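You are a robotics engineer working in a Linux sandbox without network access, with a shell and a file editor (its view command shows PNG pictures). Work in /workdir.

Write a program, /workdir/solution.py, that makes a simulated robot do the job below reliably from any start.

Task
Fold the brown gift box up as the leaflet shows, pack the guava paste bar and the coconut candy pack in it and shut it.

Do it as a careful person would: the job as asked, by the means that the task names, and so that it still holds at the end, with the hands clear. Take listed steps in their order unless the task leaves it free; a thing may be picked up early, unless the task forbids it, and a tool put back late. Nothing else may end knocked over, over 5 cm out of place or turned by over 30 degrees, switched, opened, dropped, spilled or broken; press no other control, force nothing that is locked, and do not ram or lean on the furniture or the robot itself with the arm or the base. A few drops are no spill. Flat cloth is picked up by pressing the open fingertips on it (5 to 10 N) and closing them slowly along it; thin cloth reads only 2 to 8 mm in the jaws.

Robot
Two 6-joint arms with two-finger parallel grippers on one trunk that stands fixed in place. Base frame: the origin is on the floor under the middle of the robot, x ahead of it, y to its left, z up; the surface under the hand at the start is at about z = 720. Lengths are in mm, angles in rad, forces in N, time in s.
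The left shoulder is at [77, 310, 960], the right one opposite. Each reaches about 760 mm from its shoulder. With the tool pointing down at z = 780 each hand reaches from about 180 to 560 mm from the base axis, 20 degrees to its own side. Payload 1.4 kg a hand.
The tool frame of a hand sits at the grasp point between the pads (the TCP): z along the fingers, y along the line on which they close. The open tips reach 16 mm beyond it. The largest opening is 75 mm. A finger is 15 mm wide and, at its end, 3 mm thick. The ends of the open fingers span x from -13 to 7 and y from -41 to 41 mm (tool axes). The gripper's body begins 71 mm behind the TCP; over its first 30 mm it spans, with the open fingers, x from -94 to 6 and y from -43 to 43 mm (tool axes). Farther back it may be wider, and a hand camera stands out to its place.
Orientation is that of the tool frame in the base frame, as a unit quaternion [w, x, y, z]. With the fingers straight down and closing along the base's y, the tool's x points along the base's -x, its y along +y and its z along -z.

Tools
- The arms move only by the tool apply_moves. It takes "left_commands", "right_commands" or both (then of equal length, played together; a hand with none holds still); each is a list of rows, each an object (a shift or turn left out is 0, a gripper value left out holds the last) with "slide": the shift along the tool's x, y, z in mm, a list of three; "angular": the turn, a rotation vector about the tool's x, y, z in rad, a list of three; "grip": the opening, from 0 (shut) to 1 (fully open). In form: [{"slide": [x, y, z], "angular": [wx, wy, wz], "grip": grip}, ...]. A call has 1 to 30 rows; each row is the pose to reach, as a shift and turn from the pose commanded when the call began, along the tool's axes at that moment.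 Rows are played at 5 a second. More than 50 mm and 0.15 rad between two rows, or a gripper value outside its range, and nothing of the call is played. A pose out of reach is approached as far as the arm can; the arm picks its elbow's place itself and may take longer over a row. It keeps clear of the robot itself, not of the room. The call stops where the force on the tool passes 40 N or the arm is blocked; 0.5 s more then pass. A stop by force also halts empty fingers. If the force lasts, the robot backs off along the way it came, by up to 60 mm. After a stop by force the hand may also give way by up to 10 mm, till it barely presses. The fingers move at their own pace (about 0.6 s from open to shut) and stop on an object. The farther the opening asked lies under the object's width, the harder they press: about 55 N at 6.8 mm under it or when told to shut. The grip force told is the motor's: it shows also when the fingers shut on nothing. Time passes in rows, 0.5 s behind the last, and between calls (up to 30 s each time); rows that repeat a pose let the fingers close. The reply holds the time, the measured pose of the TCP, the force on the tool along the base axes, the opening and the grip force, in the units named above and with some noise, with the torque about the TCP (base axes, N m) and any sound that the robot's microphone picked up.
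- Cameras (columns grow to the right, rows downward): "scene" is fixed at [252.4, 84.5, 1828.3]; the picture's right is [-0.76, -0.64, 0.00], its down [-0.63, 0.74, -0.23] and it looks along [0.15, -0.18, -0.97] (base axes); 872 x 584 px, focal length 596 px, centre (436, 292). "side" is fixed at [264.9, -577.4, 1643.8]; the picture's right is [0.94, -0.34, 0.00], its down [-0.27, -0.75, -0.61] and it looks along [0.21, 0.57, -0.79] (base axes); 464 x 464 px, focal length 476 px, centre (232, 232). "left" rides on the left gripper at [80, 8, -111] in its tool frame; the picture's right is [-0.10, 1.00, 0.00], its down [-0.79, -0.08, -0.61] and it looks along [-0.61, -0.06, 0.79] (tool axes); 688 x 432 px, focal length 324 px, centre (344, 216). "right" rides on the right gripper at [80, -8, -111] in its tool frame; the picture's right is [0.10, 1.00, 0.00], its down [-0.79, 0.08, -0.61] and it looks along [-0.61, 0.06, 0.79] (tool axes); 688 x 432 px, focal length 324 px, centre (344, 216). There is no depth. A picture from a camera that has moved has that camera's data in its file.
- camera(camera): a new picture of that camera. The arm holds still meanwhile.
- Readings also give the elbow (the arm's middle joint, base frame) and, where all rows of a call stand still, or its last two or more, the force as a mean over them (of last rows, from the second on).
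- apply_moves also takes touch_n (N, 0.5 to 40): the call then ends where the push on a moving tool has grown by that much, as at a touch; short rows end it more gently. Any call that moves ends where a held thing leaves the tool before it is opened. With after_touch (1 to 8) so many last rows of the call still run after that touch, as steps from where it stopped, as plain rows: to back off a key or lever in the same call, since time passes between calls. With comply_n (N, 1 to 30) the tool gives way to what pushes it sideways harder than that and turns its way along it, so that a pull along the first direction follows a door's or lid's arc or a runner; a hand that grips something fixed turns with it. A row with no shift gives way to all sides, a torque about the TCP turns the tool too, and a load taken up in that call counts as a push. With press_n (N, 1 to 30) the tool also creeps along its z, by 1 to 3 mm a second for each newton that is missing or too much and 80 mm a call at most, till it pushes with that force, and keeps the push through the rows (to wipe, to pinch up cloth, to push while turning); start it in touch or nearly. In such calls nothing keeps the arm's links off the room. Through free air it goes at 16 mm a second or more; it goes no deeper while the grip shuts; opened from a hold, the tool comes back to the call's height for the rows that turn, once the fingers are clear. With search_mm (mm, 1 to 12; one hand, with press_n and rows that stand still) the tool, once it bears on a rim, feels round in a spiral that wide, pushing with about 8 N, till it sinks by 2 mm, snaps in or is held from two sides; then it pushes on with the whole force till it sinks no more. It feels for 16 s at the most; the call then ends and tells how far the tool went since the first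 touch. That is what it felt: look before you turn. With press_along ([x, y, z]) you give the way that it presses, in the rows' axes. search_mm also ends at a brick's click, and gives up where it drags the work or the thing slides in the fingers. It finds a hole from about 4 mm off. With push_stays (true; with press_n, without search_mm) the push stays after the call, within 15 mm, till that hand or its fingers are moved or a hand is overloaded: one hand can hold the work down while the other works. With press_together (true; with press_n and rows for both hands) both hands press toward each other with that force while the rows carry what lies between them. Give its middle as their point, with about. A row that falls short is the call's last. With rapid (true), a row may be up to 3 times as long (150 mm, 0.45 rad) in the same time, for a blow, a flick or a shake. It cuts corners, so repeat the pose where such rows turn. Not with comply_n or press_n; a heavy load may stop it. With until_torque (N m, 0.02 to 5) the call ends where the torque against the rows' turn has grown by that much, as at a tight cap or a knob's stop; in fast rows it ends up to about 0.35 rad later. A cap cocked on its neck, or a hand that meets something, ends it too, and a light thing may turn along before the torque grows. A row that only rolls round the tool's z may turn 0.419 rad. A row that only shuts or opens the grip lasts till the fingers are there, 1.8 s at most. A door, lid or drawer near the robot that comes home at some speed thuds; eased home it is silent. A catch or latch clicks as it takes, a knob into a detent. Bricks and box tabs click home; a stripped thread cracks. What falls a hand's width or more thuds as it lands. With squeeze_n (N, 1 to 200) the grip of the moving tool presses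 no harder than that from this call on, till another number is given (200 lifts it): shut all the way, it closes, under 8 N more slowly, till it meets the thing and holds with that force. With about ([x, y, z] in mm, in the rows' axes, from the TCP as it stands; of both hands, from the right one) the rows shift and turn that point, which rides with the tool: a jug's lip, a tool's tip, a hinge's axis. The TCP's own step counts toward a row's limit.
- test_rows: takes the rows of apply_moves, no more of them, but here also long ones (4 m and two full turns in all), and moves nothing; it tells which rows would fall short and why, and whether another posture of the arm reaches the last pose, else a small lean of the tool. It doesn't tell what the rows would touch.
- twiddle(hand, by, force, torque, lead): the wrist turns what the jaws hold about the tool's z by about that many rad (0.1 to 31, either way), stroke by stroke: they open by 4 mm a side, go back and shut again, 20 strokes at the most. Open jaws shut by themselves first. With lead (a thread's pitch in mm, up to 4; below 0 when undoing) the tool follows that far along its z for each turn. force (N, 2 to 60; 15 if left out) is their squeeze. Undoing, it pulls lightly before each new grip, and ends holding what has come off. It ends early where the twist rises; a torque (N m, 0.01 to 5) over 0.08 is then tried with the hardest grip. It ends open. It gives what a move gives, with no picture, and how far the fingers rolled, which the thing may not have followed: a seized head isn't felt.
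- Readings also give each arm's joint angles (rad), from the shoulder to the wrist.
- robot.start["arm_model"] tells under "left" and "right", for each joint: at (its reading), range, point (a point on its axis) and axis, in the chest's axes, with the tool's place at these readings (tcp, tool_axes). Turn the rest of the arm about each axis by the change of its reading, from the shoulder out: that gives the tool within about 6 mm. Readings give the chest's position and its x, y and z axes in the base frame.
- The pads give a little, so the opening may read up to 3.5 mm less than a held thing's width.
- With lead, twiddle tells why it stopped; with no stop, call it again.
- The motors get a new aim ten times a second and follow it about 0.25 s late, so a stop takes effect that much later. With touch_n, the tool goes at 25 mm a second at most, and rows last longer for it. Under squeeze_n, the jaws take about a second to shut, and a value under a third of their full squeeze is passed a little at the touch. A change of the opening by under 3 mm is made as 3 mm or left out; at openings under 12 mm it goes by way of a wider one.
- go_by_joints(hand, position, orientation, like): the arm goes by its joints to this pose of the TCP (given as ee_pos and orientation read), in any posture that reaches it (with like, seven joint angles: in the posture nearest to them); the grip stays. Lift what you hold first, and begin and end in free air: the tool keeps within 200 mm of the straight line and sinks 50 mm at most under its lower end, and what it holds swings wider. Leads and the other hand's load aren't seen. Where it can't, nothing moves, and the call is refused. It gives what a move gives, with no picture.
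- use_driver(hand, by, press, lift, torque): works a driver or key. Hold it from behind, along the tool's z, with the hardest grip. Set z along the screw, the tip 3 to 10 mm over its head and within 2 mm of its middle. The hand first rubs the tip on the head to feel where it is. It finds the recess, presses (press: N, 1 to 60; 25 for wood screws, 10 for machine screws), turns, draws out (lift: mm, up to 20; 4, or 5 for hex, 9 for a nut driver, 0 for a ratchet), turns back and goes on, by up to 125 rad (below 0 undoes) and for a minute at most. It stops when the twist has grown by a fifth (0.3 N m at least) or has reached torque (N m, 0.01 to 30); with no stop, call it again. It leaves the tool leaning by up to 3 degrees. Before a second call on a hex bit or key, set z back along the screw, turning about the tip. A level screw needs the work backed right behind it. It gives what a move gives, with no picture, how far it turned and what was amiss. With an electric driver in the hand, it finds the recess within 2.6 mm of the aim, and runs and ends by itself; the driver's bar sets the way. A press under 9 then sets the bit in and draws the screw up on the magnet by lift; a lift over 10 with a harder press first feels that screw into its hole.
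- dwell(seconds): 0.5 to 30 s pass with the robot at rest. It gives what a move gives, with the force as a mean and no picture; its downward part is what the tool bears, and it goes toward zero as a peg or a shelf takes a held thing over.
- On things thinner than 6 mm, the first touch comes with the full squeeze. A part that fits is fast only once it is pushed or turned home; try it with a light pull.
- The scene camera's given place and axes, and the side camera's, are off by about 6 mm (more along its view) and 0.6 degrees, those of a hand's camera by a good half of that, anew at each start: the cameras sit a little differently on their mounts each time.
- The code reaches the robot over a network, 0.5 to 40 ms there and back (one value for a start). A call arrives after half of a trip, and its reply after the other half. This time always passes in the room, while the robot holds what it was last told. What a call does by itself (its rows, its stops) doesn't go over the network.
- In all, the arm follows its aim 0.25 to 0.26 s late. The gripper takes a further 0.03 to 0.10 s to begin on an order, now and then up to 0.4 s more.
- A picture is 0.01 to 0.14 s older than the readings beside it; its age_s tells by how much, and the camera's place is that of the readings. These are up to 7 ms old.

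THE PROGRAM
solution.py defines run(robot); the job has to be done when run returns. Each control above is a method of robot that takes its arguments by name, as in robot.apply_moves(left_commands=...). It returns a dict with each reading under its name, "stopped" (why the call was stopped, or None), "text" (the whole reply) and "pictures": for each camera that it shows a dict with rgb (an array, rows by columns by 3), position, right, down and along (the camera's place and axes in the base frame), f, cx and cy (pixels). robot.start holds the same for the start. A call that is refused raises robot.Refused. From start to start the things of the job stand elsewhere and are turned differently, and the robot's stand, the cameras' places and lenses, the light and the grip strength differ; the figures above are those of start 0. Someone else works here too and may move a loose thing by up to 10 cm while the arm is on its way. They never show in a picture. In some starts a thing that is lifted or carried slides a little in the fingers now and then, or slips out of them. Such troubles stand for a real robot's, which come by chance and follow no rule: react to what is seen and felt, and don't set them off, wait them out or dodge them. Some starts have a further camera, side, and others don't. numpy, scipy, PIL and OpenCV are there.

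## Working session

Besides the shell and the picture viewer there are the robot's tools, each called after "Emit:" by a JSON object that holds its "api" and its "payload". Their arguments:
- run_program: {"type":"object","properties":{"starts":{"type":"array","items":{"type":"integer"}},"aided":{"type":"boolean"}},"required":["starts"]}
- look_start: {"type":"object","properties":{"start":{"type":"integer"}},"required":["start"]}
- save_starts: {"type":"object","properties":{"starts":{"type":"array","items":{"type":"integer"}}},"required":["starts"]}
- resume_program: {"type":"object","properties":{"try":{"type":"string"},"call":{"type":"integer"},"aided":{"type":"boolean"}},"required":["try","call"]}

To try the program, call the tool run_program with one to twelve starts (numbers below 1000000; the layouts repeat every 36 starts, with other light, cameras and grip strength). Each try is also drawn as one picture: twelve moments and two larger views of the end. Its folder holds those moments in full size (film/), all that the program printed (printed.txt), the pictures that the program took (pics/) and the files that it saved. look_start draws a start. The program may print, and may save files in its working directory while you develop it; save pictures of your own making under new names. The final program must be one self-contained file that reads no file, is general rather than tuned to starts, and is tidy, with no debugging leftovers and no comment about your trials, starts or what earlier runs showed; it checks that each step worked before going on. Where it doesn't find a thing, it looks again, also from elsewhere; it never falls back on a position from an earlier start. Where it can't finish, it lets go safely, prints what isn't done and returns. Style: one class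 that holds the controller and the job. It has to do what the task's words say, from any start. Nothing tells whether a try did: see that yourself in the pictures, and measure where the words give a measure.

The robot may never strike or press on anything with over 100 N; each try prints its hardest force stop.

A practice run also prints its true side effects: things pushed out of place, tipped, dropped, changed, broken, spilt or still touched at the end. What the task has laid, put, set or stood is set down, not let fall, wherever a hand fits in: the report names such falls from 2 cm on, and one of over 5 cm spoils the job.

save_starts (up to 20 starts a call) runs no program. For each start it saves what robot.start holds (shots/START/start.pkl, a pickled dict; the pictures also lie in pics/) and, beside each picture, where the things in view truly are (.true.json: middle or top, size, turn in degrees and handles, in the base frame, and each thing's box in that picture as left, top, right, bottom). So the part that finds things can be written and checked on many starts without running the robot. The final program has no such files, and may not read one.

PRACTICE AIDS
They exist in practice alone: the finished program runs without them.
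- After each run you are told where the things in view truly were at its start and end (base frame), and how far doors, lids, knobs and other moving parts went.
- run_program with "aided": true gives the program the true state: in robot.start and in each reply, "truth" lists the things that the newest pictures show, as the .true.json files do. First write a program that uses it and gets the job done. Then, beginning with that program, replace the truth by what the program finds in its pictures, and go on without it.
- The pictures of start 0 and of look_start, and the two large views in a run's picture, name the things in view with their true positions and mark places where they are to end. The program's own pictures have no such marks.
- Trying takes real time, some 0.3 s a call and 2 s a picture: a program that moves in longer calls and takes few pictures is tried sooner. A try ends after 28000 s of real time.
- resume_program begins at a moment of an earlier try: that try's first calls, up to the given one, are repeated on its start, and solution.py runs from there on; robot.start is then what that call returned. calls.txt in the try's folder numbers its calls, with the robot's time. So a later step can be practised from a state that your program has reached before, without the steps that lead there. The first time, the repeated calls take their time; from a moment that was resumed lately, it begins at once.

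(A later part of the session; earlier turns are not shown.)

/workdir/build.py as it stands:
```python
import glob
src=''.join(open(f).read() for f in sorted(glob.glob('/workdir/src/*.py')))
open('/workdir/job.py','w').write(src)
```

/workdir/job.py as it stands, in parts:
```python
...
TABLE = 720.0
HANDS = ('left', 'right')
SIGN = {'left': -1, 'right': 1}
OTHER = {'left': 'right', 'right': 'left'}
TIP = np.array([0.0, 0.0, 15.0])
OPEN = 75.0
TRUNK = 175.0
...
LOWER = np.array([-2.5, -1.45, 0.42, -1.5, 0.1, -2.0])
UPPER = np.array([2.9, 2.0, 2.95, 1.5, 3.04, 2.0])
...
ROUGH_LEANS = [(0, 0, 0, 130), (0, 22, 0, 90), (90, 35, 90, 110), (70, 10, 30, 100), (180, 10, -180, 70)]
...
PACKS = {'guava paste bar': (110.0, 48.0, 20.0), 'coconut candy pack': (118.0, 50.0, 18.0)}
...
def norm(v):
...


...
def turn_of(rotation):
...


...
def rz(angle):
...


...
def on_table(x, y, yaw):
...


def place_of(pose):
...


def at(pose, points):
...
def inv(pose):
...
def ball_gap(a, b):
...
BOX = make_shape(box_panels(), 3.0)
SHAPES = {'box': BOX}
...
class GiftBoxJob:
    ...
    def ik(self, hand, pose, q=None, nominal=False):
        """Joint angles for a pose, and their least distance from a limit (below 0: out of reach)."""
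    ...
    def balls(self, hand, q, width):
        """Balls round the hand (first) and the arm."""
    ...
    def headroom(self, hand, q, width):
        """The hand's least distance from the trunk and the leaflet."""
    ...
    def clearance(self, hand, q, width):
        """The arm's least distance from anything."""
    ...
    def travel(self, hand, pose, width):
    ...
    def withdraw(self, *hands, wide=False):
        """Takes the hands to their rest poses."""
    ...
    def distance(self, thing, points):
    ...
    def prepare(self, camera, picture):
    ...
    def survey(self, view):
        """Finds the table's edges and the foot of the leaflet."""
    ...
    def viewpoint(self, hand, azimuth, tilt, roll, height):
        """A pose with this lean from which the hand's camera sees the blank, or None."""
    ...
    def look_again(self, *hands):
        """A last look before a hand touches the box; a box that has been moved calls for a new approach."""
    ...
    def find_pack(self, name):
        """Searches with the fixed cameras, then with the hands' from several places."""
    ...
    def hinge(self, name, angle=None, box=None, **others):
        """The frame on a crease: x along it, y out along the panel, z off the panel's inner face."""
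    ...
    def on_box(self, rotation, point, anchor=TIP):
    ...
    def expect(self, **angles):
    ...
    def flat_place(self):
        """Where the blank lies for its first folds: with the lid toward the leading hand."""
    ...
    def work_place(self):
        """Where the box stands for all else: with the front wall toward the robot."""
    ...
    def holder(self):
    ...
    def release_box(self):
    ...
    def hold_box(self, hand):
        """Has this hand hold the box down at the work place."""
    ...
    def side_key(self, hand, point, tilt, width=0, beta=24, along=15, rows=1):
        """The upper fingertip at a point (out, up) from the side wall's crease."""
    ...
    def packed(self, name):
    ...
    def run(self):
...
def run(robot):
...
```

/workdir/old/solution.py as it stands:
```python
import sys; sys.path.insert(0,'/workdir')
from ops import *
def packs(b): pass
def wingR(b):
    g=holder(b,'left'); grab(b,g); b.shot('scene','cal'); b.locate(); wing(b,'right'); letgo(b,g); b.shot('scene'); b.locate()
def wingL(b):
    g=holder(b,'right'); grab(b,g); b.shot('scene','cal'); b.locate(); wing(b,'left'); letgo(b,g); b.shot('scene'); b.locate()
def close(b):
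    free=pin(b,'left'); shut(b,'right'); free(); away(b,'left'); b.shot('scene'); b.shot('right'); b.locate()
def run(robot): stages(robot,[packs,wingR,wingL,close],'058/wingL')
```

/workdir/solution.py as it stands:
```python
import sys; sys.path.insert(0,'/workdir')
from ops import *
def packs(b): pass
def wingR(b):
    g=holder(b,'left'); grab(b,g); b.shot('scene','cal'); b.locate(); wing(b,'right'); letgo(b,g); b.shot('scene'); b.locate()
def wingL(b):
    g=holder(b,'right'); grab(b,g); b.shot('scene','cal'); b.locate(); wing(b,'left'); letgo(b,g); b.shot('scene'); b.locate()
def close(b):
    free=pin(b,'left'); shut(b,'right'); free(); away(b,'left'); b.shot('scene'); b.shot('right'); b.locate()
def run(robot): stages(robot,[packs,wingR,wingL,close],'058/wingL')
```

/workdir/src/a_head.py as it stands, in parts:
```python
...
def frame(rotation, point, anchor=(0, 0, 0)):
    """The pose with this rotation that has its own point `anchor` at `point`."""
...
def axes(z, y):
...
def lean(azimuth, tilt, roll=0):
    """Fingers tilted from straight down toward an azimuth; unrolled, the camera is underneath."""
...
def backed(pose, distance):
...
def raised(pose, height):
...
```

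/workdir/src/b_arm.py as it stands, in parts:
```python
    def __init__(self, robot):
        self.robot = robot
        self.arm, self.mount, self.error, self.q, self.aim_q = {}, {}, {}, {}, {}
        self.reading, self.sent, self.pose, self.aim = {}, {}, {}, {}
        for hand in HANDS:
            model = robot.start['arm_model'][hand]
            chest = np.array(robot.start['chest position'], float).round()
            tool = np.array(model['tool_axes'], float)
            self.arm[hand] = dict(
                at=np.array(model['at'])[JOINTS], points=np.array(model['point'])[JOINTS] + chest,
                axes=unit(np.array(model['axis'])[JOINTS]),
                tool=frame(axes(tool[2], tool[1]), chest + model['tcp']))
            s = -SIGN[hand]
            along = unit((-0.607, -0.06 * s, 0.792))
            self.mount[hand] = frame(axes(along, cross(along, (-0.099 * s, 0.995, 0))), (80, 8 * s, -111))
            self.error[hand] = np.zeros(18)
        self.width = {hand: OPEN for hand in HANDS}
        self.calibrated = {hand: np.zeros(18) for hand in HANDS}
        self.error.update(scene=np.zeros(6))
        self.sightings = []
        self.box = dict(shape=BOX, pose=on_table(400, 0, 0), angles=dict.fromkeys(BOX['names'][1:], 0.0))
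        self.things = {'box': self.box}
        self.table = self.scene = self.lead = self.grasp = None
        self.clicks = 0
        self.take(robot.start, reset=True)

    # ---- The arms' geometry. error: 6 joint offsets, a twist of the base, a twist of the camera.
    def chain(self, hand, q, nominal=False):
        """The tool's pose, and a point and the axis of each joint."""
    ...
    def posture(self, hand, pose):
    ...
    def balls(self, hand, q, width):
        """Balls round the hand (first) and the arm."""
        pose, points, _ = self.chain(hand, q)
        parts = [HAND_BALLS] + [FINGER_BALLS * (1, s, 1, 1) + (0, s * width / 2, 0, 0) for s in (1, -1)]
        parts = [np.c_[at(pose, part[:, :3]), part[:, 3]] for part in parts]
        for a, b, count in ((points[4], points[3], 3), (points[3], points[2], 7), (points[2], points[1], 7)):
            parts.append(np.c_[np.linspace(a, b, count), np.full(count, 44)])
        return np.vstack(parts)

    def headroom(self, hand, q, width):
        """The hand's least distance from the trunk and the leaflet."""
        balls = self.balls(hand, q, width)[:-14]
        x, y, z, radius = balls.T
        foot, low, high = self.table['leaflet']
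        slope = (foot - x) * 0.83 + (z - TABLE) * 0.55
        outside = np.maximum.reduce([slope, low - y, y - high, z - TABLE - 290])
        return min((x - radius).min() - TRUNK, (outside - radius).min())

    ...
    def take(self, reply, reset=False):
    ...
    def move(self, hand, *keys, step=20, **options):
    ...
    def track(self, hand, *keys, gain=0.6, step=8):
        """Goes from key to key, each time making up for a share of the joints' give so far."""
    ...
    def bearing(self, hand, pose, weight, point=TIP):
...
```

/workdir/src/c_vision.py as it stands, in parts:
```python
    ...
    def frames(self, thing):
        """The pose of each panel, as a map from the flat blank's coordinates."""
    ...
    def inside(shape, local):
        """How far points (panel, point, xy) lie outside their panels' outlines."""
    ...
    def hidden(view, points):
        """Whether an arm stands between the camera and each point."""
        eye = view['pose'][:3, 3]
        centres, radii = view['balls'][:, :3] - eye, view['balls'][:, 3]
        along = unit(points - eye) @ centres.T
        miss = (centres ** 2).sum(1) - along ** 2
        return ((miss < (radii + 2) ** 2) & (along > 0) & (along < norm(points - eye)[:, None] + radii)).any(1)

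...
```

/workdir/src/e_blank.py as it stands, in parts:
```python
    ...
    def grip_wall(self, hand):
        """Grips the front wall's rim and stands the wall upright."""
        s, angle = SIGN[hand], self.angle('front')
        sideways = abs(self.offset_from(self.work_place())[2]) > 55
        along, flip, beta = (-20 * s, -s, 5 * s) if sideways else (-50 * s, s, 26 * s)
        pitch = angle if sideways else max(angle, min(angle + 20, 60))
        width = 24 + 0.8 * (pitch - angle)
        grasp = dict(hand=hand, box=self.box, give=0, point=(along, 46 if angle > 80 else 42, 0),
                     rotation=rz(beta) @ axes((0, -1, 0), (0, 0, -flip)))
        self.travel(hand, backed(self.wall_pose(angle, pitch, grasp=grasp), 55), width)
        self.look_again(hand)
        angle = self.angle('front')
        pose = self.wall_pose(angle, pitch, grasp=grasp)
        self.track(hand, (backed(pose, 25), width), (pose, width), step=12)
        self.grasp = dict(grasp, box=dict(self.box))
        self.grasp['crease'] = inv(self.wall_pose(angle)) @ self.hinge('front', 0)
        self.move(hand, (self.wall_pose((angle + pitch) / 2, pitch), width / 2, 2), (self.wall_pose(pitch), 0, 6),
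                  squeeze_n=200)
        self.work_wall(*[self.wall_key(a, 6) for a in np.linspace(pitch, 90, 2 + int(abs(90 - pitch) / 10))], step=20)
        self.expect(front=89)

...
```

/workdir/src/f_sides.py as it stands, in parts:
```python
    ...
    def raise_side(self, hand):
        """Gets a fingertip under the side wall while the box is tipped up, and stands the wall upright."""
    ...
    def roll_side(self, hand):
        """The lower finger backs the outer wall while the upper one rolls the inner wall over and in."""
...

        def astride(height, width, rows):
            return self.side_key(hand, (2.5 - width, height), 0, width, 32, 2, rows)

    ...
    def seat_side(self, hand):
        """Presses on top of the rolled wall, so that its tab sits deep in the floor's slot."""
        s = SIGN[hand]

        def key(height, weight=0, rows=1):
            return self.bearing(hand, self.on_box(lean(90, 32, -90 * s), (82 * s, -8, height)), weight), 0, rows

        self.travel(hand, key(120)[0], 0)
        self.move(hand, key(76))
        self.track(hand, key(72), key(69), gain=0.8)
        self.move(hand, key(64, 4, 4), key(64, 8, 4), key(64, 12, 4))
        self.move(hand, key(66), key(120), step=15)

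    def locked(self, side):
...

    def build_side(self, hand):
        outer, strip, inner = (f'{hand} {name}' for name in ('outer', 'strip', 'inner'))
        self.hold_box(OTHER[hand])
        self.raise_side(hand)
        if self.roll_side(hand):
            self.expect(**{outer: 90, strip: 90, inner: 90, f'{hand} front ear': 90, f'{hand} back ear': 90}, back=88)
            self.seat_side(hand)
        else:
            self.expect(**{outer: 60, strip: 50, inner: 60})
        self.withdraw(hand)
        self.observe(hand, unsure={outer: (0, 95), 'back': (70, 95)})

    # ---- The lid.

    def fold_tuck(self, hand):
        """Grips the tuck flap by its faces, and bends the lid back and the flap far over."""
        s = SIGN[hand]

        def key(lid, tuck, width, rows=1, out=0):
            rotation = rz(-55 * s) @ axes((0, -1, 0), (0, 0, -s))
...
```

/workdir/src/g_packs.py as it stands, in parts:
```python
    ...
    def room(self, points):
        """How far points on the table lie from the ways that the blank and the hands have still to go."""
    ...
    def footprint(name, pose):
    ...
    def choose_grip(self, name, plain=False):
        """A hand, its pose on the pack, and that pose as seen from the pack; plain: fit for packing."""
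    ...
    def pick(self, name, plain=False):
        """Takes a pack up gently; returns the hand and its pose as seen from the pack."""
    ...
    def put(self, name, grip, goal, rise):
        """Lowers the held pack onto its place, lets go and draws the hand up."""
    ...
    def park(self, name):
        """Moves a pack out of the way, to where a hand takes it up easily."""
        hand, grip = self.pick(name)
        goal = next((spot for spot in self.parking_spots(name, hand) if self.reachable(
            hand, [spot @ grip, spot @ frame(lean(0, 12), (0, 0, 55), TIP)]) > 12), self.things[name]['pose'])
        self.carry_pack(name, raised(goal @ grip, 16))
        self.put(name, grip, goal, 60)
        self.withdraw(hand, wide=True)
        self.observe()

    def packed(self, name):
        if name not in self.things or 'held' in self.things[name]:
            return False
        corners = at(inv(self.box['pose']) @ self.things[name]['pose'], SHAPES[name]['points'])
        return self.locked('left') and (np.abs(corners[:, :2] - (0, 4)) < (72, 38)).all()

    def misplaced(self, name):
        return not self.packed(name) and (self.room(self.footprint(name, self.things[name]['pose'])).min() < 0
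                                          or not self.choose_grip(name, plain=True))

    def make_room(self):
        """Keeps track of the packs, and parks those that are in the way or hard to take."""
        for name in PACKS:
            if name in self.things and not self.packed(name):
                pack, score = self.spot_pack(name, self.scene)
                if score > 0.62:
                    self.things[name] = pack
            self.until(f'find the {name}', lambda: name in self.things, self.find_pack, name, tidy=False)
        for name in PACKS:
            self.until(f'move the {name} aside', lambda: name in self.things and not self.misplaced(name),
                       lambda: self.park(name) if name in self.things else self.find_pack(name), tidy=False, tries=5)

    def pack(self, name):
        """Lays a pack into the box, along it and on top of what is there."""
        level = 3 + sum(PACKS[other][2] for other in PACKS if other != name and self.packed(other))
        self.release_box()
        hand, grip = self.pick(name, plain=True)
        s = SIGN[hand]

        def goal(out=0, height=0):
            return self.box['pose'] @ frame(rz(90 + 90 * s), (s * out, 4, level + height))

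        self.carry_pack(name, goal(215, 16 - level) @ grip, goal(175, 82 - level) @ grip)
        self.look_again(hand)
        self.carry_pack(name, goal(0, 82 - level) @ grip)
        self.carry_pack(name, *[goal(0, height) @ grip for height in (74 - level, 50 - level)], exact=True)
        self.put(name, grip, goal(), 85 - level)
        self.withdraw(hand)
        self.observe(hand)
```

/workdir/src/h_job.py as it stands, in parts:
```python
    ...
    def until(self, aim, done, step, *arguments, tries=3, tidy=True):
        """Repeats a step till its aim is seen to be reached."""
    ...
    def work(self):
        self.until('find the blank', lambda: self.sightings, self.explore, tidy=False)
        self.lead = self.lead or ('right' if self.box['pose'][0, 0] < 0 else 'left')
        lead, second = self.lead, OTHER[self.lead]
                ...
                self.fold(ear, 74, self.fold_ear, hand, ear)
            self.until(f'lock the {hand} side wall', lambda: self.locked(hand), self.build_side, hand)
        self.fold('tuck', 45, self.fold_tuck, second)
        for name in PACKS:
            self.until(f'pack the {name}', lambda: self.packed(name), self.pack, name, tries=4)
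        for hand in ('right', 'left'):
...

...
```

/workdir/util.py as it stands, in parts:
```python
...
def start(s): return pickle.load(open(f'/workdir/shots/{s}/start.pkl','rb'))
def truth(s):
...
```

```bash
cd /workdir; cat > dryrun.py <<'E'
import util,sys,time,traceback,collections,pickle
from job import *
import job
np.set_printoptions(precision=0,suppress=True,linewidth=170)
class Dry(GiftBoxJob):
    def __init__(s,n,move=None):
        class R: start=util.start(n)
        s.T=util.truth(n); super().__init__(R); s.bad={}; s.rows=0; s.calls=0; s.pics=0; s.low=[]; s.log=[]; s.mv=move
    def where(s):
        st=[f.name for f in traceback.extract_stack() if f.filename.endswith('job.py')]
        st=[x for x in st if x not in('run','work','until','fold','play','move','move_hands','on_flat','<lambda>','track','make_room','hold_box')]
        return '/'.join(st[-3:])
    def note(s,k,v):
        k=s.where()+':'+k; s.bad[k]=min(s.bad.get(k,1e9),round(float(v),2))
    def play(s,paths,**o):
        s.calls+=1; n=len(next(iter(paths.values()))); s.rows+=n; w=s.where()
        for i in range(n):
            for h,p in paths.items():
                pose,width=p[i]
                if norm(pose[:3,3]-s.aim[h][:3,3])>49 or norm(turn_of(pose[:3,:3]@s.aim[h][:3,:3].T))>.148: s.note('step',0)
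                q,m=s.ik(h,pose)
                if m<.03: s.note(h+' joint%d'%(1+np.minimum(q-LOWER,UPPER-q).argmin()),m)
                s.aim_q[h]=q; s.aim[h]=pose; s.width[h]=width
                if i%2==0 or i==n-1:
                    r=s.headroom(h,q,width)
                    if r<0: s.note(h+' head',r)
                    b=s.balls(h,q,width)
                    if ('travel' in w or 'withdraw' in w):
                        c=s.clearance(h,q,width)
                        if c<8: s.note(h+' clear',c)
                    if not any(k in w for k in('pick','put','pack','park')):
                        lo=b[b[:,2]-b[:,3]<TABLE+30]
                        if len(lo):
                            s.low.append((w,lo,s.lead,s.flat_place() if s.lead else None,s.work_place()))
                            for k in PACKS:
                                if k in s.things and not s.packed(k):
                                    d=(s.distance(s.things[k],lo[:,:3])-lo[:,3]).min()
                                    if d<8: s.note('pack',d)
            if i%2==0:
                g=ball_gap(*[s.balls(h,s.aim_q[h],s.width[h]) for h in HANDS])
                if g<8: s.note('gap',g)
        s.pose=dict(s.aim); s.q=dict(s.aim_q)
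        if 'roll_side' in w and o.get('squeeze_n')==7: s.clicks+=1
    def update_poses(s):
        if not s.pose: super().update_poses()
    def opening(s,h):
        if s.width[h]>0: return s.width[h]
        for k in PACKS:
            if s.things.get(k,{}).get('held')==h: return PACKS[k][1]
        return 2.5
    def wait(s,t): s.rows+=5*t
    def view(s,c): s.pics+=1; return None
    def observe(s,*h,unsure=None):
        s.pics+=1+len(h)
        if s.grasp: s.grasp['crease']=inv(s.pose[s.holder()])@s.hinge('front',0)
        return [None]
    def spot_pack(s,name,view,near=None):
        t=s.T[name]
        return s.things.get(name) or dict(shape=SHAPES[name],pose=on_table(*t['centre'][:2],t['yaw']),angles={}),1
    def explore(s):
        v=s.prepare('scene',s.robot.start['pictures']['scene']); t=s.T['brown gift box']; s.box['pose']=on_table(*t['centre'][:2],t['yaw']); s.survey(v)
        s.table['right']=min(s.table['right'],-500)
        s.withdraw(*HANDS,wide=True); s.calibrate(ROUGH_LEANS)
    def calibrate(s,leans):
        for h in HANDS:
            k=''
            for e in leans:
                p=s.viewpoint(h,*e); k+='-+'[p is not None]
                if p is not None: s.travel(h,p,OPEN); s.pics+=1
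            s.log.append(k); s.withdraw(h,wide=True)
        s.sightings.append(0)
    def stroke(s): s.log.append('S'); super().stroke()
    def park(s,n): super().park(n); s.log.append(n[0]+str(place_of(s.things[n]['pose'])))
    def back_off(s): traceback.print_exc(limit=-3); raise RuntimeError('setback')
    def let_go(s): pass
if __name__=='__main__':
    lows=[]
    for n in map(int,sys.argv[1:]):
        j=Dry(n); t=time.time(); print('==',n,end=' '); j.run(); lows+=j.low
        print(j.lead,j.flat_place(),j.work_place()[0],'calls',j.calls,'sim %.0f'%(j.rows/5+j.calls*.5),'pics',j.pics,'cpu %.0f'%(time.time()-t),*j.log); print('   ',j.bad)
    pickle.dump(lows,open('v/lows%s.pkl'%sys.argv[1],'wb'))
E
python dryrun.py 15 0 2>&1 | cut -c1-1500
```

```text
== 15 The box is folded, packed and shut.
right [386   8 180] 425 calls 372 sim 769 pics 135 cpu 9 +++++ +++++ g[330. 455.   0.] c[ 330. -515.    0.] S S -+++++++ -+++++++ g[ 370. -320.    0.] c[ 550. -320.  -45.]
    {'withdraw:right head': -28.87, 'withdraw:right clear': -28.87, 'withdraw:left head': -28.87, 'withdraw:left clear': -28.87, 'travel:left head': -5.15, 'travel:left clear': -5.15, 'travel:right head': -5.76, 'travel:right clear': -5.76, 'park/pick/travel:left head': -12.35, 'park/pick/travel:left clear': -12.35, 'place_blank/park/withdraw:left head': -28.87, 'place_blank/park/withdraw:left clear': -28.87, 'park/pick/travel:right head': -13.36, 'park/pick/travel:right clear': -13.36, 'place_blank/park/withdraw:right head': -28.87, 'place_blank/park/withdraw:right clear': -28.87, 'place_blank/stroke/travel:left head': -2.64, 'place_blank/stroke/travel:left clear': -2.64, 'place_blank/stroke/travel:right head': -4.73, 'place_blank/stroke/travel:right clear': -4.73, 'pinch_up/travel:right head': -5.95,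 'pinch_up/travel:right clear': -5.95, 'raise_back/travel:left head': -4.33, 'raise_back/travel:left clear': -4.33, 'build_side/raise_side:right head': -16.76, 'build_side/roll_side:gap': -27.45, 'build_side/roll_side:right head': -22.78, 'build_side/seat_side/travel:right head': -21.04, 'build_side/seat_side/travel:right clear': -31.86, 'build_side/seat_side/travel:gap': -35.23, 'build_side/seat_side:gap': -39.12, 'build_side/withdraw:right clear': -25.16, 'build_side/withdraw:gap': -27.2, 'fold_ear/release_box/withdraw:left clear': -12.0, 'build_side/roll_side:left head': -26.21, 'build_side/seat_side/travel:left head': -24.5, 'build_side/seat_side/travel:left clear': -35.23, 
== 0 The box is folded, packed and shut.
left [386  -8 360] 425 calls 358 sim 753 pics 133 cpu 9 +++++ +++++ g[530. 440. -45.] S S -+++++++ -+++++++ g[370. 320.   0.] c[550. 320. -45.]
    {'withdraw:left head': -28.87, 'withdraw:left clear': -28.87, 'withdraw:right head': -30.3, 'withdraw:right clear': -30.3, 'travel:left head': -5.66, 'travel:left clear': -5.66, 'travel:right head': -5.0, 'travel:right clear': -5.0, 'park/pick/travel:left head': -2.32, 'park/pick/travel:left clear': -9.5, 'place_blank/park/withdraw:left head': -28.87, 'place_blank/park/withdraw:left clear': -28.87, 'place_blank/stroke/travel:left head': -2.46, 'place_blank/stroke/travel:left clear': -2.46, 'place_blank/stroke/travel:right head': -5.35, 'place_blank/stroke/travel:right clear': -5.35, 'pinch_up/travel:left head': -5.95, 'pinch_up/travel:left clear': -5.95, 'raise_back/travel:right head': -4.33, 'raise_back/travel:right clear': -4.33, 'raise_back:pack': 5.42, 'build_side/raise_side:left head': -16.71, 'build_side/roll_side:gap': -27.41, 'build_side/roll_side:left head': -22.72, 'build_side/seat_side/travel:left head':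 -20.98, 'build_side/seat_side/travel:left clear': -31.9, 'build_side/seat_side/travel:gap': -35.2, 'build_side/seat_side:gap': -39.08, 'build_side/withdraw:left clear': -25.2, 'build_side/withdraw:gap': -27.21, 'fold_ear/release_box/withdraw:right clear': -12.0, 'build_side/roll_side:right head': -26.26, 'build_side/seat_side/travel:right head': -24.54, 'build_side/seat_side/travel:right clear': -35.2, 'build_side/withdraw:right clear': -27.21, 'fold_tuck/travel:right joint6': 0.02, 'fold_tuck:right joint6': -0.12, 'pack/release_box/withdraw:left clear': 1.85, 
```

```bash
cd /workdir; cat > t2.py <<'E'
from dryrun import *
class D(Dry):
    def seat_side(s,h):
        for p in (s.side_key(h,(-7,16),0,9,32,2)[0], s.on_box(lean(90, 32, -90), (82, -8, 64))):
            q=s.posture(h,p)[0]; b=s.balls(h,q,10); o=s.balls(OTHER[h],s.aim_q[OTHER[h]],0)
            k=(b[:-14,0]-b[:-14,3]).argmin(); print(k,b[k],len(b),q.round(2).tolist(),s.chain(h,q)[1])
            G=norm(b[:,None,:3]-o[:,:3])-b[:,3:]-o[:,3]; i,k=np.unravel_index(G.argmin(),G.shape); print(i,k,b[i],o[k],G.min())
        raise SystemExit
D(15).run()
E
python t2.py; cat geo.py | head -30
```

```text
19 [224. -29. 807.  24.] 59 [0.83, 0.62, 2.05, 0.07, 1.97, 0.75] [[  60. -300.  919.]
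 [  74. -285.  960.]
 [ 177. -172. 1175.]
 [ 288.  -51.  983.]
 [ 332.   -3.  930.]
 [ 326.  -30.  885.]]
42 15 [332.  -3. 930.  44.] [356.  59. 913.  40.] -15.243682787715244
44 [ 251.   -2. 1008.   44.] 59 [1.0, 0.6, 1.96, 0.27, 2.03, -0.64] [[  60. -300.  919.]
 [  71. -283.  960.]
 [ 151. -158. 1178.]
 [ 251.   -2. 1008.]
 [ 284.   50.  950.]
 [ 283.   18.  908.]]
30 0 [317.  32. 829.  12.] [312.  40. 824.  14.] -14.99647086424886
from util import *; from lib import *; from box import *; from reach import solve,K
from scipy.spatial import cKDTree
def seg(a,b,r,n=None):
    a,b=np.array(a,float),np.array(b,float); n=n or int(np.linalg.norm(b-a)/(r*.6))+2
    return np.c_[np.linspace(a,b,n),np.full(n,r)]
def hand_pts(w):
    S=[]
    for s in(1,-1):
        for z in np.arange(16,-57,-4.):
            d=16-z; th=np.interp(d,[0,25,66,72],[3,6,19,19]); x0=np.interp(d,[0,37,50,62,72],[-8,-41,-56,-80,-88])
            for x in np.linspace(x0,5,int((5-x0)/5)+2):
                for y in(0,th): S.append((x,s*(w/2+y),z,0))
    for x in np.linspace(-86,-2,8):
        for y in np.linspace(-35,35,7):
            for z in(-63,-78): S.append((x,y,z,8))
    return np.vstack([S,seg((-44,0,-100),(-44,0,-170),31),seg((-60,0,-166),(-90,0,-166),31),seg((-15,0,-120),(80,0,-120),12),[(83,0,-119,22)]])
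HP={w:hand_pts(w) for w in(0,20,50,75)}
def arm_pts(h,q,w=75):
    R,p,P,A=K[h].chain(q); H=HP[min(HP,key=lambda k:abs(k-w))].copy(); H[:,:3]=H[:,:3]@R.T+p
    j6=p+R@[-84,0,-166]
    return np.vstack([H,seg(P[3],j6,32),seg(P[3]-A[3]*25,P[3]+A[3]*25,33),seg(P[2],P[3],36),seg(P[1],P[2],42)])
def gap(a,b):
    d=np.linalg.norm(a[:,None,:3]-b[None,:,:3],axis=2)-a[:,3,None]-b[None,:,3]; return d.min()
def panel_gap(a,B,ang):
    out={}
    for n,M in frames(B,ang).items():
        p=at(np.linalg.inv(M),a[:,:3]); poly=PAN[n][3]; e=np.roll(poly,-1,0)-poly; nr=np.c_[e[:,1],-e[:,0]]/np.linalg.norm(e,axis=1)[:,None]
        d2=np.maximum((np.einsum('pkj,kj->pk',p[:,None,:2]-poly,nr)).max(1),0)
        out[n]=(np.hypot(d2,p[:,2])-1.5-a[:,3]).min()
    return out
```

```bash
cd /workdir; sed -e "s/'//g" -e 's/box \[/[/' -e 's/  */ /g' runs/054*/log.txt | head -24 | cut -c1-230; grep -h "def seats" -A3 runs/054*/solution.py; sed -e "s/'//g" -e 's/box \[/[/' -e 's/  */ /g' runs/053*/log.txt | tail -12 | cut -c1-230
```

```text
over #210 left pt [-81.4 -7.9 69.3] off aim [0.6 0.1 0.3] push [ 0.1 0.8 -0.9] w 0.0
 #210 [423.0, -2.0, 721.0] -89.0 0 {topL: 78.7, fearL: 89.5, innerL: 100.5, outerL: 89.6, outerR: 89.6, topR: 82.2, innerR: 97.1, bearL: 89.5, fearR: 89.4, bearR: 89.4, front: 89.1, back: 88.6, tuck: 17.6}
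 !! [heard: click]
seat4 #211 left pt [-81.7 -9.4 66.4] off aim [ 5.7 11.7 17.1] push [-0.2 2. -5.8] w 0.0
 #211 [423.0, -2.0, 721.0] -89.0 0 {topL: 81.0, fearL: 89.5, innerL: 98.3, outerL: 89.7, outerR: 89.6, topR: 82.2, innerR: 97.1, bearL: 89.5, fearR: 89.4, bearR: 89.4, front: 89.2, back: 89.1, tuck: 17.6}
seat8 #212 left pt [-81.4 -9.7 64.7] off aim [11.9 25.1 29.2] push [-0.1 1.5 -9.1] w 0.0
 #212 [423.0, -2.0, 721.0] -89.0 0 {topL: 86.1, fearL: 89.4, innerL: 93.2, outerL: 89.6, outerR: 89.6, topR: 82.2, innerR: 97.1, bearL: 89.4, fearR: 89.4, bearR: 89.4, front: 89.3, back: 89.2, tuck: 17.6}
seat12 #213 left pt [-81.1 -10.4 63.6] off aim [18.6 38.8 41. ] push [ -0.3 1. -12.6] w 0.0
 #213 [423.0, -2.0, 721.0] -89.0 0 {topL: 88.7, fearL: 89.5, innerL: 90.6, outerL: 89.7, outerR: 89.6, topR: 82.2, innerR: 97.1, bearL: 89.5, fearR: 89.4, bearR: 89.4, front: 89.3, back: 89.3, tuck: 17.6}
seated #214 [423.0, -2.0, 721.0] -89.0 0 {topL: 88.8, fearL: 89.4, innerL: 90.5, outerL: 89.6, outerR: 89.6, topR: 82.2, innerR: 97.1, bearL: 89.4, fearR: 89.4, bearR: 89.4, front: 89.3, back: 89.3, tuck: 17.6}
over #219 right pt [82.7 -8.4 68.4] off aim [ 0.7 -0.4 -0.6] push [-0.4 0.2 0.5] w 0.0
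 #219 [423.0, -2.0, 721.0] -89.0 0 {topL: 88.8, fearL: 89.4, innerL: 90.5, outerL: 89.6, outerR: 89.6, topR: 82.2, innerR: 97.1, bearL: 89.4, fearR: 89.4, bearR: 89.4, front: 89.3, back: 89.3, tuck: 17.6}
seat4 #220 right pt [ 82.6 -10. 65. ] off aim [-4.6 11.4 15.7] push [ 0.2 1.3 -5.1] w 0.0
 #220 [423.0, -2.0, 721.0] -89.0 0 {topL: 88.8, fearL: 89.4, innerL: 90.5, outerL: 89.6, outerR: 89.6, topR: 85.3, innerR: 94.0, bearL: 89.4, fearR: 89.4, bearR: 89.4, front: 89.4, back: 89.3, tuck: 17.6}
seat8 #221 right pt [ 82.1 -10.7 63.4] off aim [-11. 24.8 27.9] push [ 0.2 0.8 -8.7] w 0.0
 #221 [423.0, -2.0, 722.0] -89.0 0 {topL: 88.8, fearL: 89.4, innerL: 90.5, outerL: 89.6, outerR: 89.6, topR: 88.9, innerR: 90.4, bearL: 89.4, fearR: 89.4, bearR: 89.4, front: 89.4, back: 89.3, tuck: 17.6}
seat12 #222 right pt [ 81.9 -11.4 62. ] off aim [-17.4 38.8 39.3] push [ 0.2 0.5 -12.2] w 0.0
 #222 [423.0, -2.0, 722.0] -89.0 0 {topL: 88.8, fearL: 89.4, innerL: 90.5, outerL: 89.6, outerR: 89.6, topR: 91.2, innerR: 88.2, bearL: 89.4, fearR: 89.4, bearR: 89.4, front: 89.4, back: 89.3, tuck: 17.6}
seated #223 [423.0, -2.0, 721.0] -89.0 0 {topL: 88.8, fearL: 89.4, innerL: 90.5, outerL: 89.6, outerR: 89.6, topR: 91.2, innerR: 88.2, bearL: 89.4, fearR: 89.4, bearR: 89.4, front: 89.4, back: 89.3, tuck: 17.6}
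== mark seats call 225
at pack #229 left pt [-327.3 -109.5 5.1] off aim [ 0.3 -0.3 0.1] push [ 0. 0.4 -2.1] w 75.0
 #229 [423.0, -2.0, 721.0] -89.0 0 {topL: 88.8, fearL: 89.4, innerL: 90.5, outerL: 89.6, outerR: 89.6, topR: 91.2, innerR: 88.2, bearL: 89.4, fearR: 89.4, bearR: 89.4, front: 89.4, back: 89.3, tuck: 17.6}
held #230 left pt [-327.5 -109.7 4.6] off aim [ 0.1 -0.5 -0.4] push [ 0. 0.1 -0.9] w 47.0
 #230 [423.0, -2.0, 721.0] -89.0 0 {topL: 88.8, fearL: 89.4, innerL: 90.5, outerL: 89.6, outerR: 89.6, topR: 91.2, innerR: 88.2, bearL: 89.4, fearR: 89.4, bearR: 89.4, front: 89.4, back: 89.3, tuck: 17.6}
def seats(b):
    seat(b,'left',-1); away(b,'left'); seat(b,'right',1); away(b,'right'); b.shot('scene','cal'); b.locate()
def packs(b):
    pack(b,'left','guava paste bar',3); b.shot('scene'); b.locate(); pack(b,'right','coconut candy pack',23); b.shot('scene'); b.shot('right'); b.locate()
 #195 [422.0, -2.0, 722.0] -89.0 0 {topL: 70.5, fearL: 89.5, innerL: 109.6, outerL: 90.0, outerR: 89.6, topR: 82.2, innerR: 97.1, bearL: 89.5, fearR: 89.4, bearR: 89.4, front: 88.9, back: 88.5, tuck: 17.5}
13 #196 left pt [-85.2 -7.6 12.8] off aim [-1.7 -5.6 -6.7] push [-0.5 0. -2.3] w 13.0
 #196 [422.0, -2.0, 722.0] -89.0 0 {topL: 76.3, fearL: 89.5, innerL: 103.7, outerL: 89.8, outerR: 89.6, topR: 82.2, innerR: 97.1, bearL: 89.5, fearR: 89.4, bearR: 89.4, front: 88.9, back: 88.5, tuck: 17.5}
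sq #197 left pt [-83.9 -7.3 13. ] off aim [-0.4 -5.3 -6.5] push [-0.8 0. -2.1] w 8.8
 #197 [422.0, -2.0, 722.0] -89.0 0 {topL: 77.1, fearL: 89.5, innerL: 103.2, outerL: 89.8, outerR: 89.6, topR: 82.2, innerR: 97.1, bearL: 89.5, fearR: 89.4, bearR: 89.4, front: 89.1, back: 88.5, tuck: 17.5}
13 #198 left pt [-85.6 -10.2 11.5] off aim [-2.1 -8.2 -8. ] push [-0.7 0.4 -2.2] w 13.0
 #198 [422.0, -2.0, 722.0] -89.0 0 {topL: 78.7, fearL: 89.5, innerL: 101.6, outerL: 89.7, outerR: 89.6, topR: 82.2, innerR: 97.1, bearL: 89.5, fearR: 89.4, bearR: 89.4, front: 89.1, back: 88.5, tuck: 17.5}
open #199 [422.0, -2.0, 722.0] -89.0 0 {topL: 78.7, fearL: 89.5, innerL: 100.5, outerL: 89.6, outerR: 89.6, topR: 82.2, innerR: 97.1, bearL: 89.4, fearR: 89.4, bearR: 89.4, front: 89.1, back: 88.5, tuck: 17.5}
out #200 [422.0, -2.0, 722.0] -89.0 0 {topL: 78.7, fearL: 89.5, innerL: 100.5, outerL: 89.6, outerR: 89.6, topR: 82.2, innerR: 97.1, bearL: 89.4, fearR: 89.4, bearR: 89.4, front: 89.1, back: 88.5, tuck: 17.5}
off #202 [423.0, -2.0, 721.0] -89.0 0 {topL: 78.7, fearL: 89.5, innerL: 100.5, outerL: 89.6, outerR: 89.6, topR: 82.2, innerR: 97.1, bearL: 89.4, fearR: 89.4, bearR: 89.4, front: 89.1, back: 88.6, tuck: 17.6}
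end #206 [423.0, -2.0, 721.0] -89.0 0 {topL: 78.7, fearL: 89.5, innerL: 100.5, outerL: 89.6, outerR: 89.6, topR: 82.2, innerR: 97.1, bearL: 89.5, fearR: 89.4, bearR: 89.4, front: 89.1, back: 88.6, tuck: 17.6}
== mark lockL call 206
```

```bash
cd /workdir; python - <<'E'
p='src/b_arm.py'; s=open(p).read()
s=s.replace('''        for a, b, count in ((points[4], points[3], 3), (points[3], points[2], 7), (points[2], points[1], 7)):
            parts.append(np.c_[np.linspace(a, b, count), np.full(count, 44)])''','''        for k, count, radius in ((4, 3, 34), (3, 7, 38), (2, 7, 44)):
            parts.append(np.c_[np.linspace(points[k], points[k - 1], count), np.full(count, radius)])''')
s=s.replace("return min((x - radius).min() - TRUNK, (outside - radius).min())","return (np.minimum(x - np.interp(np.abs(y), (180, 330), (TRUNK, 120)), outside) - radius).min()")
s=s.replace("        self.clicks = 0\n","        self.clicks = 0\n        self.latched = set()\n")
open(p,'w').write(s)
p='src/c_vision.py'; s=open(p).read()
s=s.replace("(radii + 2) ** 2","(1.15 * radii + 1) ** 2")
open(p,'w').write(s)
p='src/f_sides.py'; s=open(p).read()
a=s.index("        def astride(height"); b=s.index("    def seat_side")
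s=s[:a]+'''        self.track(hand, *map(rolled, range(25, 150, 15)), gain=0.5)

    def squeeze_side(self, hand, afresh):
        """With a finger on either side, presses the inner wall to the outer one till its tab clicks."""

        def key(height, width, rows=3):
            return self.side_key(hand, (2.5 - width, height), 0, width, 32, 2, rows)

        if afresh:
            self.travel(hand, backed(key(24, 40)[0], 90), 40)
            self.look_again(hand)
            self.move(hand, key(24, 40))
        self.track(hand, key(24, 30, 4), key(12, 30, 4), gain=0.5)
        self.move(hand, key(12, 26), key(13, 23), key(15, 20), key(17, 17), key(18, 14), step=8)
        clicks, pose = self.clicks, key(16, 9)[0]
        for force in (7, 11):
            if self.clicks == clicks:
                self.move(hand, (pose, 0, 6), (self.bearing(hand, pose, 4), 0, 4), squeeze_n=force)
            if self.clicks == clicks:
                self.move(hand, (self.bearing(hand, pose, 4), 13, 5))
        self.move(hand, (self.pose[hand], 30, 4), squeeze_n=200)
        self.move(hand, (backed(self.aim[hand], 80), 30))

'''+s[b:]
s=s.replace('''        self.travel(hand, key(120)[0], 0)
        self.move(hand, key(76))''','''        self.travel(hand, key(115)[0], 0)
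        self.look_again(hand)
        self.move(hand, key(76))''')
a=s.index("    def build_side"); b=s.index("    # ---- The lid.")
s=s[:a]+'''    def build_side(self, hand):
        outer, strip, inner = (f'{hand} {name}' for name in ('outer', 'strip', 'inner'))
        clicks, standing = self.clicks, self.locked(hand)
        self.hold_box(OTHER[hand])
        if not standing:
            self.raise_side(hand)
            self.roll_side(hand)
        self.squeeze_side(hand, standing)
        self.expect(**{outer: 90, strip: 85, inner: 95, f'{hand} front ear': 90, f'{hand} back ear': 90}, back=89)
        self.withdraw(hand)
        self.observe(hand, unsure={outer: (0, 95), 'back': (70, 95)})
        if self.locked(hand):
            self.release_box()
            self.seat_side(hand)
            self.withdraw(hand)
            if self.clicks > clicks:
                self.latched.add(hand)

'''+s[b:]
open(p,'w').write(s)
p='src/h_job.py'; s=open(p).read()
s=s.replace("lambda: self.locked(hand), self.build_side","lambda: hand in self.latched, self.build_side")
open(p,'w').write(s)
p='dryrun.py'; s=open(p).read()
s=s.replace("'roll_side' in w","'squeeze_side' in w")
open(p,'w').write(s)
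E
python build.py; python dryrun.py 15 0 2>&1 | cut -c1-2500
```

```text
== 15 The box is folded, packed and shut.
right [386   8 180] 425 calls 386 sim 803 pics 145 cpu 10 +++++ +++++ g[330. 455.   0.] c[ 310. -515.    0.] S S -+++++++ -+++++++ g[ 370. -320.    0.] c[ 550. -320.  -45.]
    {'build_side/raise_side:right head': -16.1, 'build_side/squeeze_side:gap': -17.45, 'build_side/squeeze_side:right head': -22.78, 'build_side/withdraw:right clear': 6.15, 'build_side/release_box/withdraw:left clear': -11.0, 'build_side/squeeze_side:left head': -26.21, 'build_side/withdraw:left clear': 3.28, 'build_side/release_box/withdraw:right clear': -12.97, 'fold_tuck/travel:left joint6': 0.02, 'fold_tuck:left joint6': -0.11, 'pack/release_box/withdraw:right clear': 1.38, 'pack/withdraw:left clear': -6.43, 'pack/withdraw:right clear': -3.71, 'park/pick/travel:right clear': -14.0, 'park/pick/travel:gap': 4.49, 'park/pick:gap': -13.31, 'park/pick/carry_pack:gap': -9.72, 'park/carry_pack:gap': 6.66, 'fold_wing/release_box/withdraw:left clear': 1.38, 'shut_lid/release_box/withdraw:right clear': 1.38, 'shut_lid:right head': -27.79}
== 0 The box is folded, packed and shut.
left [386  -8 360] 425 calls 372 sim 787 pics 143 cpu 9 +++++ +++++ g[530. 440. -45.] S S -+++++++ -+++++++ g[370. 320.   0.] c[550. 320. -45.]
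    {'build_side/raise_side:left head': -16.05, 'build_side/squeeze_side:gap': -17.41, 'build_side/squeeze_side:left head': -22.72, 'build_side/withdraw:left clear': 6.2, 'build_side/release_box/withdraw:right clear': -11.0, 'build_side/squeeze_side:right head': -26.26, 'build_side/withdraw:right clear': 3.24, 'build_side/release_box/withdraw:left clear': -13.01, 'fold_tuck/travel:right joint6': 0.02, 'fold_tuck:right joint6': -0.11, 'pack/release_box/withdraw:left clear': 1.34, 'pack/withdraw:left clear': -3.72, 'pack/withdraw:right clear': -6.44, 'fold_wing/work_wall:pack': -4.0, 'fold_wing/release_box/withdraw:left clear': 1.34, 'park/pick/travel:left clear': -14.0, 'park/pick/travel:gap': 4.47, 'park/pick:gap': -13.34, 'park/pick/carry_pack:gap': -9.74, 'park/carry_pack:gap': 6.64, 'shut_lid/release_box/withdraw:right clear': 1.44, 'shut_lid:right head': -27.64}
```

```bash
cd /workdir; python - <<'E'
p='src/g_packs.py'; s=open(p).read()
a=s.index("    def packed(self"); b=s.index("    def pack(self")
s=s[:a]+'''    def misplaced(self, name):
        pack = self.things.get(name)
        return not pack or self.room(self.footprint(name, pack['pose'])).min() < 0 or not self.choose_grip(name, True)

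    def make_room(self):
        """Keeps track of the loose packs, and parks those that are in the way or hard to take."""
        loose = [name for name in PACKS if name not in self.packed]
        for name in loose:
            pack, score = self.spot_pack(name, self.scene)
            if score > 0.62:
                self.things[name] = pack
            self.until(f'find the {name}', lambda: name in self.things, self.find_pack, name, tidy=False)
        for name in loose:
            self.until(f'move the {name} aside', lambda: not self.misplaced(name), self.park, name, tidy=False, tries=4)

'''+s[b:]
s=s.replace('''        hand, grip = self.pick(name)
        goal = next(''','''        if name not in self.things:
            self.find_pack(name)
        hand, grip = self.pick(name)
        goal = next(''')
s=s.replace("for other in PACKS if other != name and self.packed(other))","for other in self.packed)")
s=s.replace('''        self.put(name, grip, goal(), 85 - level)
        self.withdraw(hand)
        self.observe(hand)
''','''        self.put(name, grip, goal(), 85 - level)
        del self.things[name]
        self.withdraw(hand)
        self.observe(hand)
        self.packed.append(name)
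''')
open(p,'w').write(s)
p='src/b_arm.py'; s=open(p).read()
s=s.replace("        self.latched = set()\n","        self.latched, self.packed = [], []\n")
open(p,'w').write(s)
p='src/f_sides.py'; s=open(p).read()
s=s.replace("self.latched.add(","self.latched.append(")
s=s.replace("        self.move(hand, (backed(self.aim[hand], 80), 30))\n","        self.move(hand, (raised(self.aim[hand], 75), 30))\n")
s=s.replace("self.travel(hand, backed(key(24, 40)[0], 90), 40)","self.travel(hand, key(100, 40)[0], 40)")
open(p,'w').write(s)
p='src/h_job.py'; s=open(p).read()
s=s.replace("lambda: self.packed(name)","lambda: name in self.packed")
open(p,'w').write(s)
p='dryrun.py'; s=open(p).read()
s=s.replace("if k in s.things and not s.packed(k):","if k in s.things:")
s=s.replace("""                    if r<0: s.note(h+' head',r)
                    b=s.balls(h,q,width)
""","""                    b=s.balls(h,q,width)
                    if r<0: k=(b[:-14,0]-b[:-14,3]).argmin(); s.note(h+' head',r,f'call{s.calls} row{i}/{n} ball{k} {b[k]}')
""")
s=s.replace("""s.note(h+' clear',c)""","""s.note(h+' clear',c,f'row{i}/{n} other%.0f box%.0f'%(ball_gap(b,s.balls(OTHER[h],s.aim_q[OTHER[h]],s.width[OTHER[h]])),(s.distance(s.box,b[:,:3])-b[:,3]).min()))""")
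s=s.replace("""def note(s,k,v):
        k=s.where()+':'+k; s.bad[k]=min(s.bad.get(k,1e9),round(float(v),2))""","""def note(s,k,v,t=''):
        k=s.where()+':'+k; s.bad[k]=min(s.bad.get(k,(1e9,)),(round(float(v),2),t))""")
s=s.replace("argmin()),m)","argmin()),m,f'call{s.calls} row{i}/{n}')").replace("s.note('gap',g)","s.note('gap',g,f'call{s.calls} row{i}/{n}')")
s=s.replace("print('   ',j.bad)","[print('   ',k,*v) for k,v in j.bad.items()]")
open(p,'w').write(s)
E
python build.py; python dryrun.py 15 2>&1 | cut -c1-2500
```

```text
== 15 The box is folded, packed and shut.
right [386   8 180] 425 calls 358 sim 760 pics 141 cpu 9 +++++ +++++ g[330. 455.   0.] c[ 310. -515.    0.] S S -+++++++ -+++++++
    build_side/raise_side:right head -16.1 call134 row14/40 ball19 [ 183. -173.  833.   24.]
    build_side/squeeze_side:gap -17.45 call207 row2/4
    build_side/withdraw:right clear 6.87 row0/9 other43 box7
    build_side/release_box/withdraw:left clear -11.0 row0/17 other288 box-11
    build_side/withdraw:left clear 6.65 row0/9 other44 box7
    build_side/release_box/withdraw:right clear -12.97 row0/15 other301 box-13
    fold_tuck/travel:left joint6 0.02 call232 row12/14
    fold_tuck:left joint6 -0.11 call234 row2/3
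    pack/release_box/withdraw:right clear 1.38 row0/19 other289 box1
    pack/withdraw:left clear -6.43 row2/21 other160 box-6
    pack/withdraw:right clear -3.71 row4/19 other301 box-4
    fold_wing/release_box/withdraw:left clear 1.38 row0/19 other289 box1
    shut_lid/release_box/withdraw:right clear 1.38 row0/19 other289 box1
    shut_lid:right head -27.79 call350 row1/2 ball44 [ 181. -124.  989.   34.]
```

```bash
cd /workdir; python - <<'E'
p='src/b_arm.py'; s=open(p).read()
s=s.replace("return (np.minimum(x - np.interp(np.abs(y), (180, 330), (TRUNK, 120)), outside) - radius).min()","return (np.minimum.reduce([np.hypot(x, y) - TRUNK, x - 120, outside]) - radius).min()")
open(p,'w').write(s)
p='src/e_blank.py'; s=open(p).read()
s=s.replace("(-50 * s, s, 26 * s)","(-52 * s, s, 29 * s)")
open(p,'w').write(s)
E
python build.py; cat > t2.py <<'E'
from dryrun import *
def near(s,b):
    poses=s.frames(s.box); local=(b[:,:3]-poses[:,None,:3,3])@poses[:,:3,:3]
    D=np.hypot(np.maximum(s.inside(BOX,local),0),np.maximum(abs(local[...,2])-1.5,0))-b[:,3]
    return D
class D(Dry):
    def withdraw(s,*h,**k):
        if 'release_box' in s.where():
            b=s.balls(h[0],s.aim_q[h[0]],75); D=near(s,b); i,k2=np.unravel_index(D.argmin(),D.shape); print(BOX['names'][i],k2,at(inv(s.box['pose']),b[k2,:3]),D.min())
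        super().withdraw(*h,**k)
    def fold_tuck(s,hand):
        S=SIGN[hand]; s.hold_box(OTHER[hand])
        for flip in(-S,S):
          for beta in (35,45,55,65,75):
            out=[]
            for lid,tuck in((5,12),(-1,19),(-30,68),(-62,118),(-32,68)):
                p=s.hinge('tuck',tuck,lid=lid)@frame(rz(-beta*S)@axes((0,-1,0),(0,0,flip)),(42*S,30,0),TIP)
                q,m=s.posture(hand,p); old=s.box['angles']; s.expect(lid=lid,tuck=tuck); b=s.balls(hand,q,10); D=near(s,b); D[4]=99; s.box['angles']=old
                out.append('%.2f j%d c%.0f h%.0f g%.0f'%(m,1+np.minimum(q-LOWER,UPPER-q).argmin(),D.min(),s.headroom(hand,q,10),ball_gap(b,s.balls(OTHER[hand],s.aim_q[OTHER[hand]],0))))
            print(flip*S,beta,out)
        raise SystemExit
D(15).run()
E
python t2.py
```

```text
front 20 [ -26. -144.   66.] 47.96283634259759
tuck 30 [ -1.  50. 178.] -11.970082027717282
tuck 0 [-10.  37. 215.] -12.492231843045117
-1 35 ['-0.12 j6 c28 h154 g25', '-0.11 j6 c28 h161 g31', '0.01 j6 c28 h152 g54', '0.14 j6 c21 h149 g1', '0.00 j6 c28 h159 g55']
-1 45 ['-0.11 j6 c25 h162 g25', '-0.10 j6 c25 h169 g32', '0.03 j6 c26 h160 g61', '0.16 j6 c9 h157 g27', '0.02 j6 c26 h168 g64']
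-1 55 ['-0.14 j6 c16 h166 g26', '-0.12 j6 c16 h174 g32', '0.03 j6 c14 h167 g62', '0.16 j6 c-3 h166 g52', '0.02 j6 c14 h175 g64']
-1 65 ['-0.22 j6 c10 h173 g26', '-0.20 j6 c10 h181 g32', '-0.01 j6 c1 h178 g63', '0.14 j6 c-3 h155 g77', '-0.03 j6 c1 h186 g65']
-1 75 ['-0.37 j6 c-0 h183 g27', '-0.35 j6 c-2 h190 g33', '-0.11 j6 c-7 h182 g63', '0.09 j6 c-10 h128 g98', '-0.13 j6 c-7 h178 g66']
1 35 ['1.06 j4 c28 h123 g19', '1.07 j4 c28 h129 g23', '0.94 j3 c28 h107 g9', '0.76 j3 c21 h96 g-8', '0.98 j3 c28 h116 g11']
1 45 ['1.00 j5 c28 h128 g22', '1.00 j5 c28 h135 g27', '0.84 j3 c28 h119 g23', '0.68 j4 c21 h111 g9', '0.88 j3 c28 h126 g25']
1 55 ['0.82 j5 c27 h137 g25', '0.82 j5 c27 h143 g30', '0.77 j3 c27 h134 g34', '0.56 j4 c20 h130 g28', '0.81 j3 c27 h141 g37']
1 65 ['0.65 j5 c27 h146 g26', '0.64 j5 c27 h152 g32', '0.73 j5 c27 h150 g45', '0.46 j4 c20 h152 g48', '0.71 j5 c27 h157 g48']
1 75 ['0.48 j5 c26 h154 g27', '0.48 j5 c26 h161 g33', '0.52 j5 c26 h167 g55', '0.35 j4 c19 h139 g68', '0.51 j5 c26 h173 g58']
```

```bash
cd /workdir; cat > t2.py <<'E'
from dryrun import *
class D(Dry):
    def play(s,paths,**k):
        super().play(paths,**k)
        if s.calls>195 and s.calls<212:
            print(s.calls,s.where(),place_of(s.box['pose']),[at(inv(s.box['pose'])@s.aim[h],TIP) for h in HANDS])
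    def hold_box(s,h):
        super().hold_box(h); print('hold',place_of(s.box['pose']),place_of(s.grasp['box']['pose']),at(inv(s.box['pose'])@s.aim[h],TIP))
D(15).run()
E
python t2.py | head -40
```

```text
hold [366.  59. -90.] [425.   0. -90.] [-43. -44.  -4.]
hold [366.  59. -90.] [425.   0. -90.] [-43. -44.  -4.]
hold [366.  59. -90.] [425.   0. -90.] [-43. -44.  -4.]
hold [366. -60. -90.] [425.   0. -90.] [ 42. -44.  -1.]
hold [366. -60. -90.] [425.   0. -90.] [ 42. -44.  -1.]
hold [366. -60. -90.] [425.   0. -90.] [ 42. -44.  -1.]
196 build_side/raise_side [362. -61. -90.] [array([-101.,  -15.,   79.]), array([ 42., -44.,  -1.])]
197 build_side/roll_side [362. -61. -90.] [array([-90., -15.,  76.]), array([ 42., -44.,  -1.])]
198 build_side/roll_side [362. -61. -90.] [array([-83., -15.,  73.]), array([ 42., -44.,  -1.])]
199 build_side/roll_side [362. -61. -90.] [array([-77., -15.,  69.]), array([ 42., -44.,  -1.])]
200 build_side/roll_side [362. -61. -90.] [array([-73., -14.,  65.]), array([ 42., -44.,  -1.])]
201 build_side/roll_side [362. -61. -90.] [array([-71., -13.,  60.]), array([ 42., -44.,  -1.])]
202 build_side/roll_side [362. -61. -90.] [array([-70., -12.,  54.]), array([ 42., -44.,  -1.])]
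203 build_side/roll_side [362. -61. -90.] [array([-71., -10.,  49.]), array([ 42., -44.,  -1.])]
204 build_side/roll_side [362. -61. -90.] [array([-72.,  -9.,  44.]), array([ 42., -44.,  -1.])]
205 build_side/roll_side [362. -61. -90.] [array([-75.,  -8.,  39.]), array([ 42., -44.,  -1.])]
206 build_side/squeeze_side [362. -61. -90.] [array([-76.,  -2.,  25.]), array([ 42., -44.,  -1.])]
207 build_side/squeeze_side [362. -61. -90.] [array([-76.,  -2.,  13.]), array([ 42., -44.,  -1.])]
208 build_side/squeeze_side [362. -61. -90.] [array([-83.,  -2.,  20.]), array([ 42., -44.,  -1.])]
209 build_side/squeeze_side [362. -61. -90.] [array([-96., -15.,   5.]), array([ 42., -44.,  -1.])]
210 build_side/squeeze_side [362. -61. -90.] [array([-96., -15.,   5.]), array([ 42., -44.,  -1.])]
211 build_side/squeeze_side [362. -61. -90.] [array([-96., -15.,  80.]), array([ 42., -44.,  -1.])]
hold [366. -60. -90.] [425.   0. -90.] [ 42. -44.  -1.]
hold [366.  60. -90.] [425.   0. -90.] [-42. -44.  -1.]
hold [366. -60. -90.] [425.   0. -90.] [ 42. -44.  -1.]
The box is folded, packed and shut.
```

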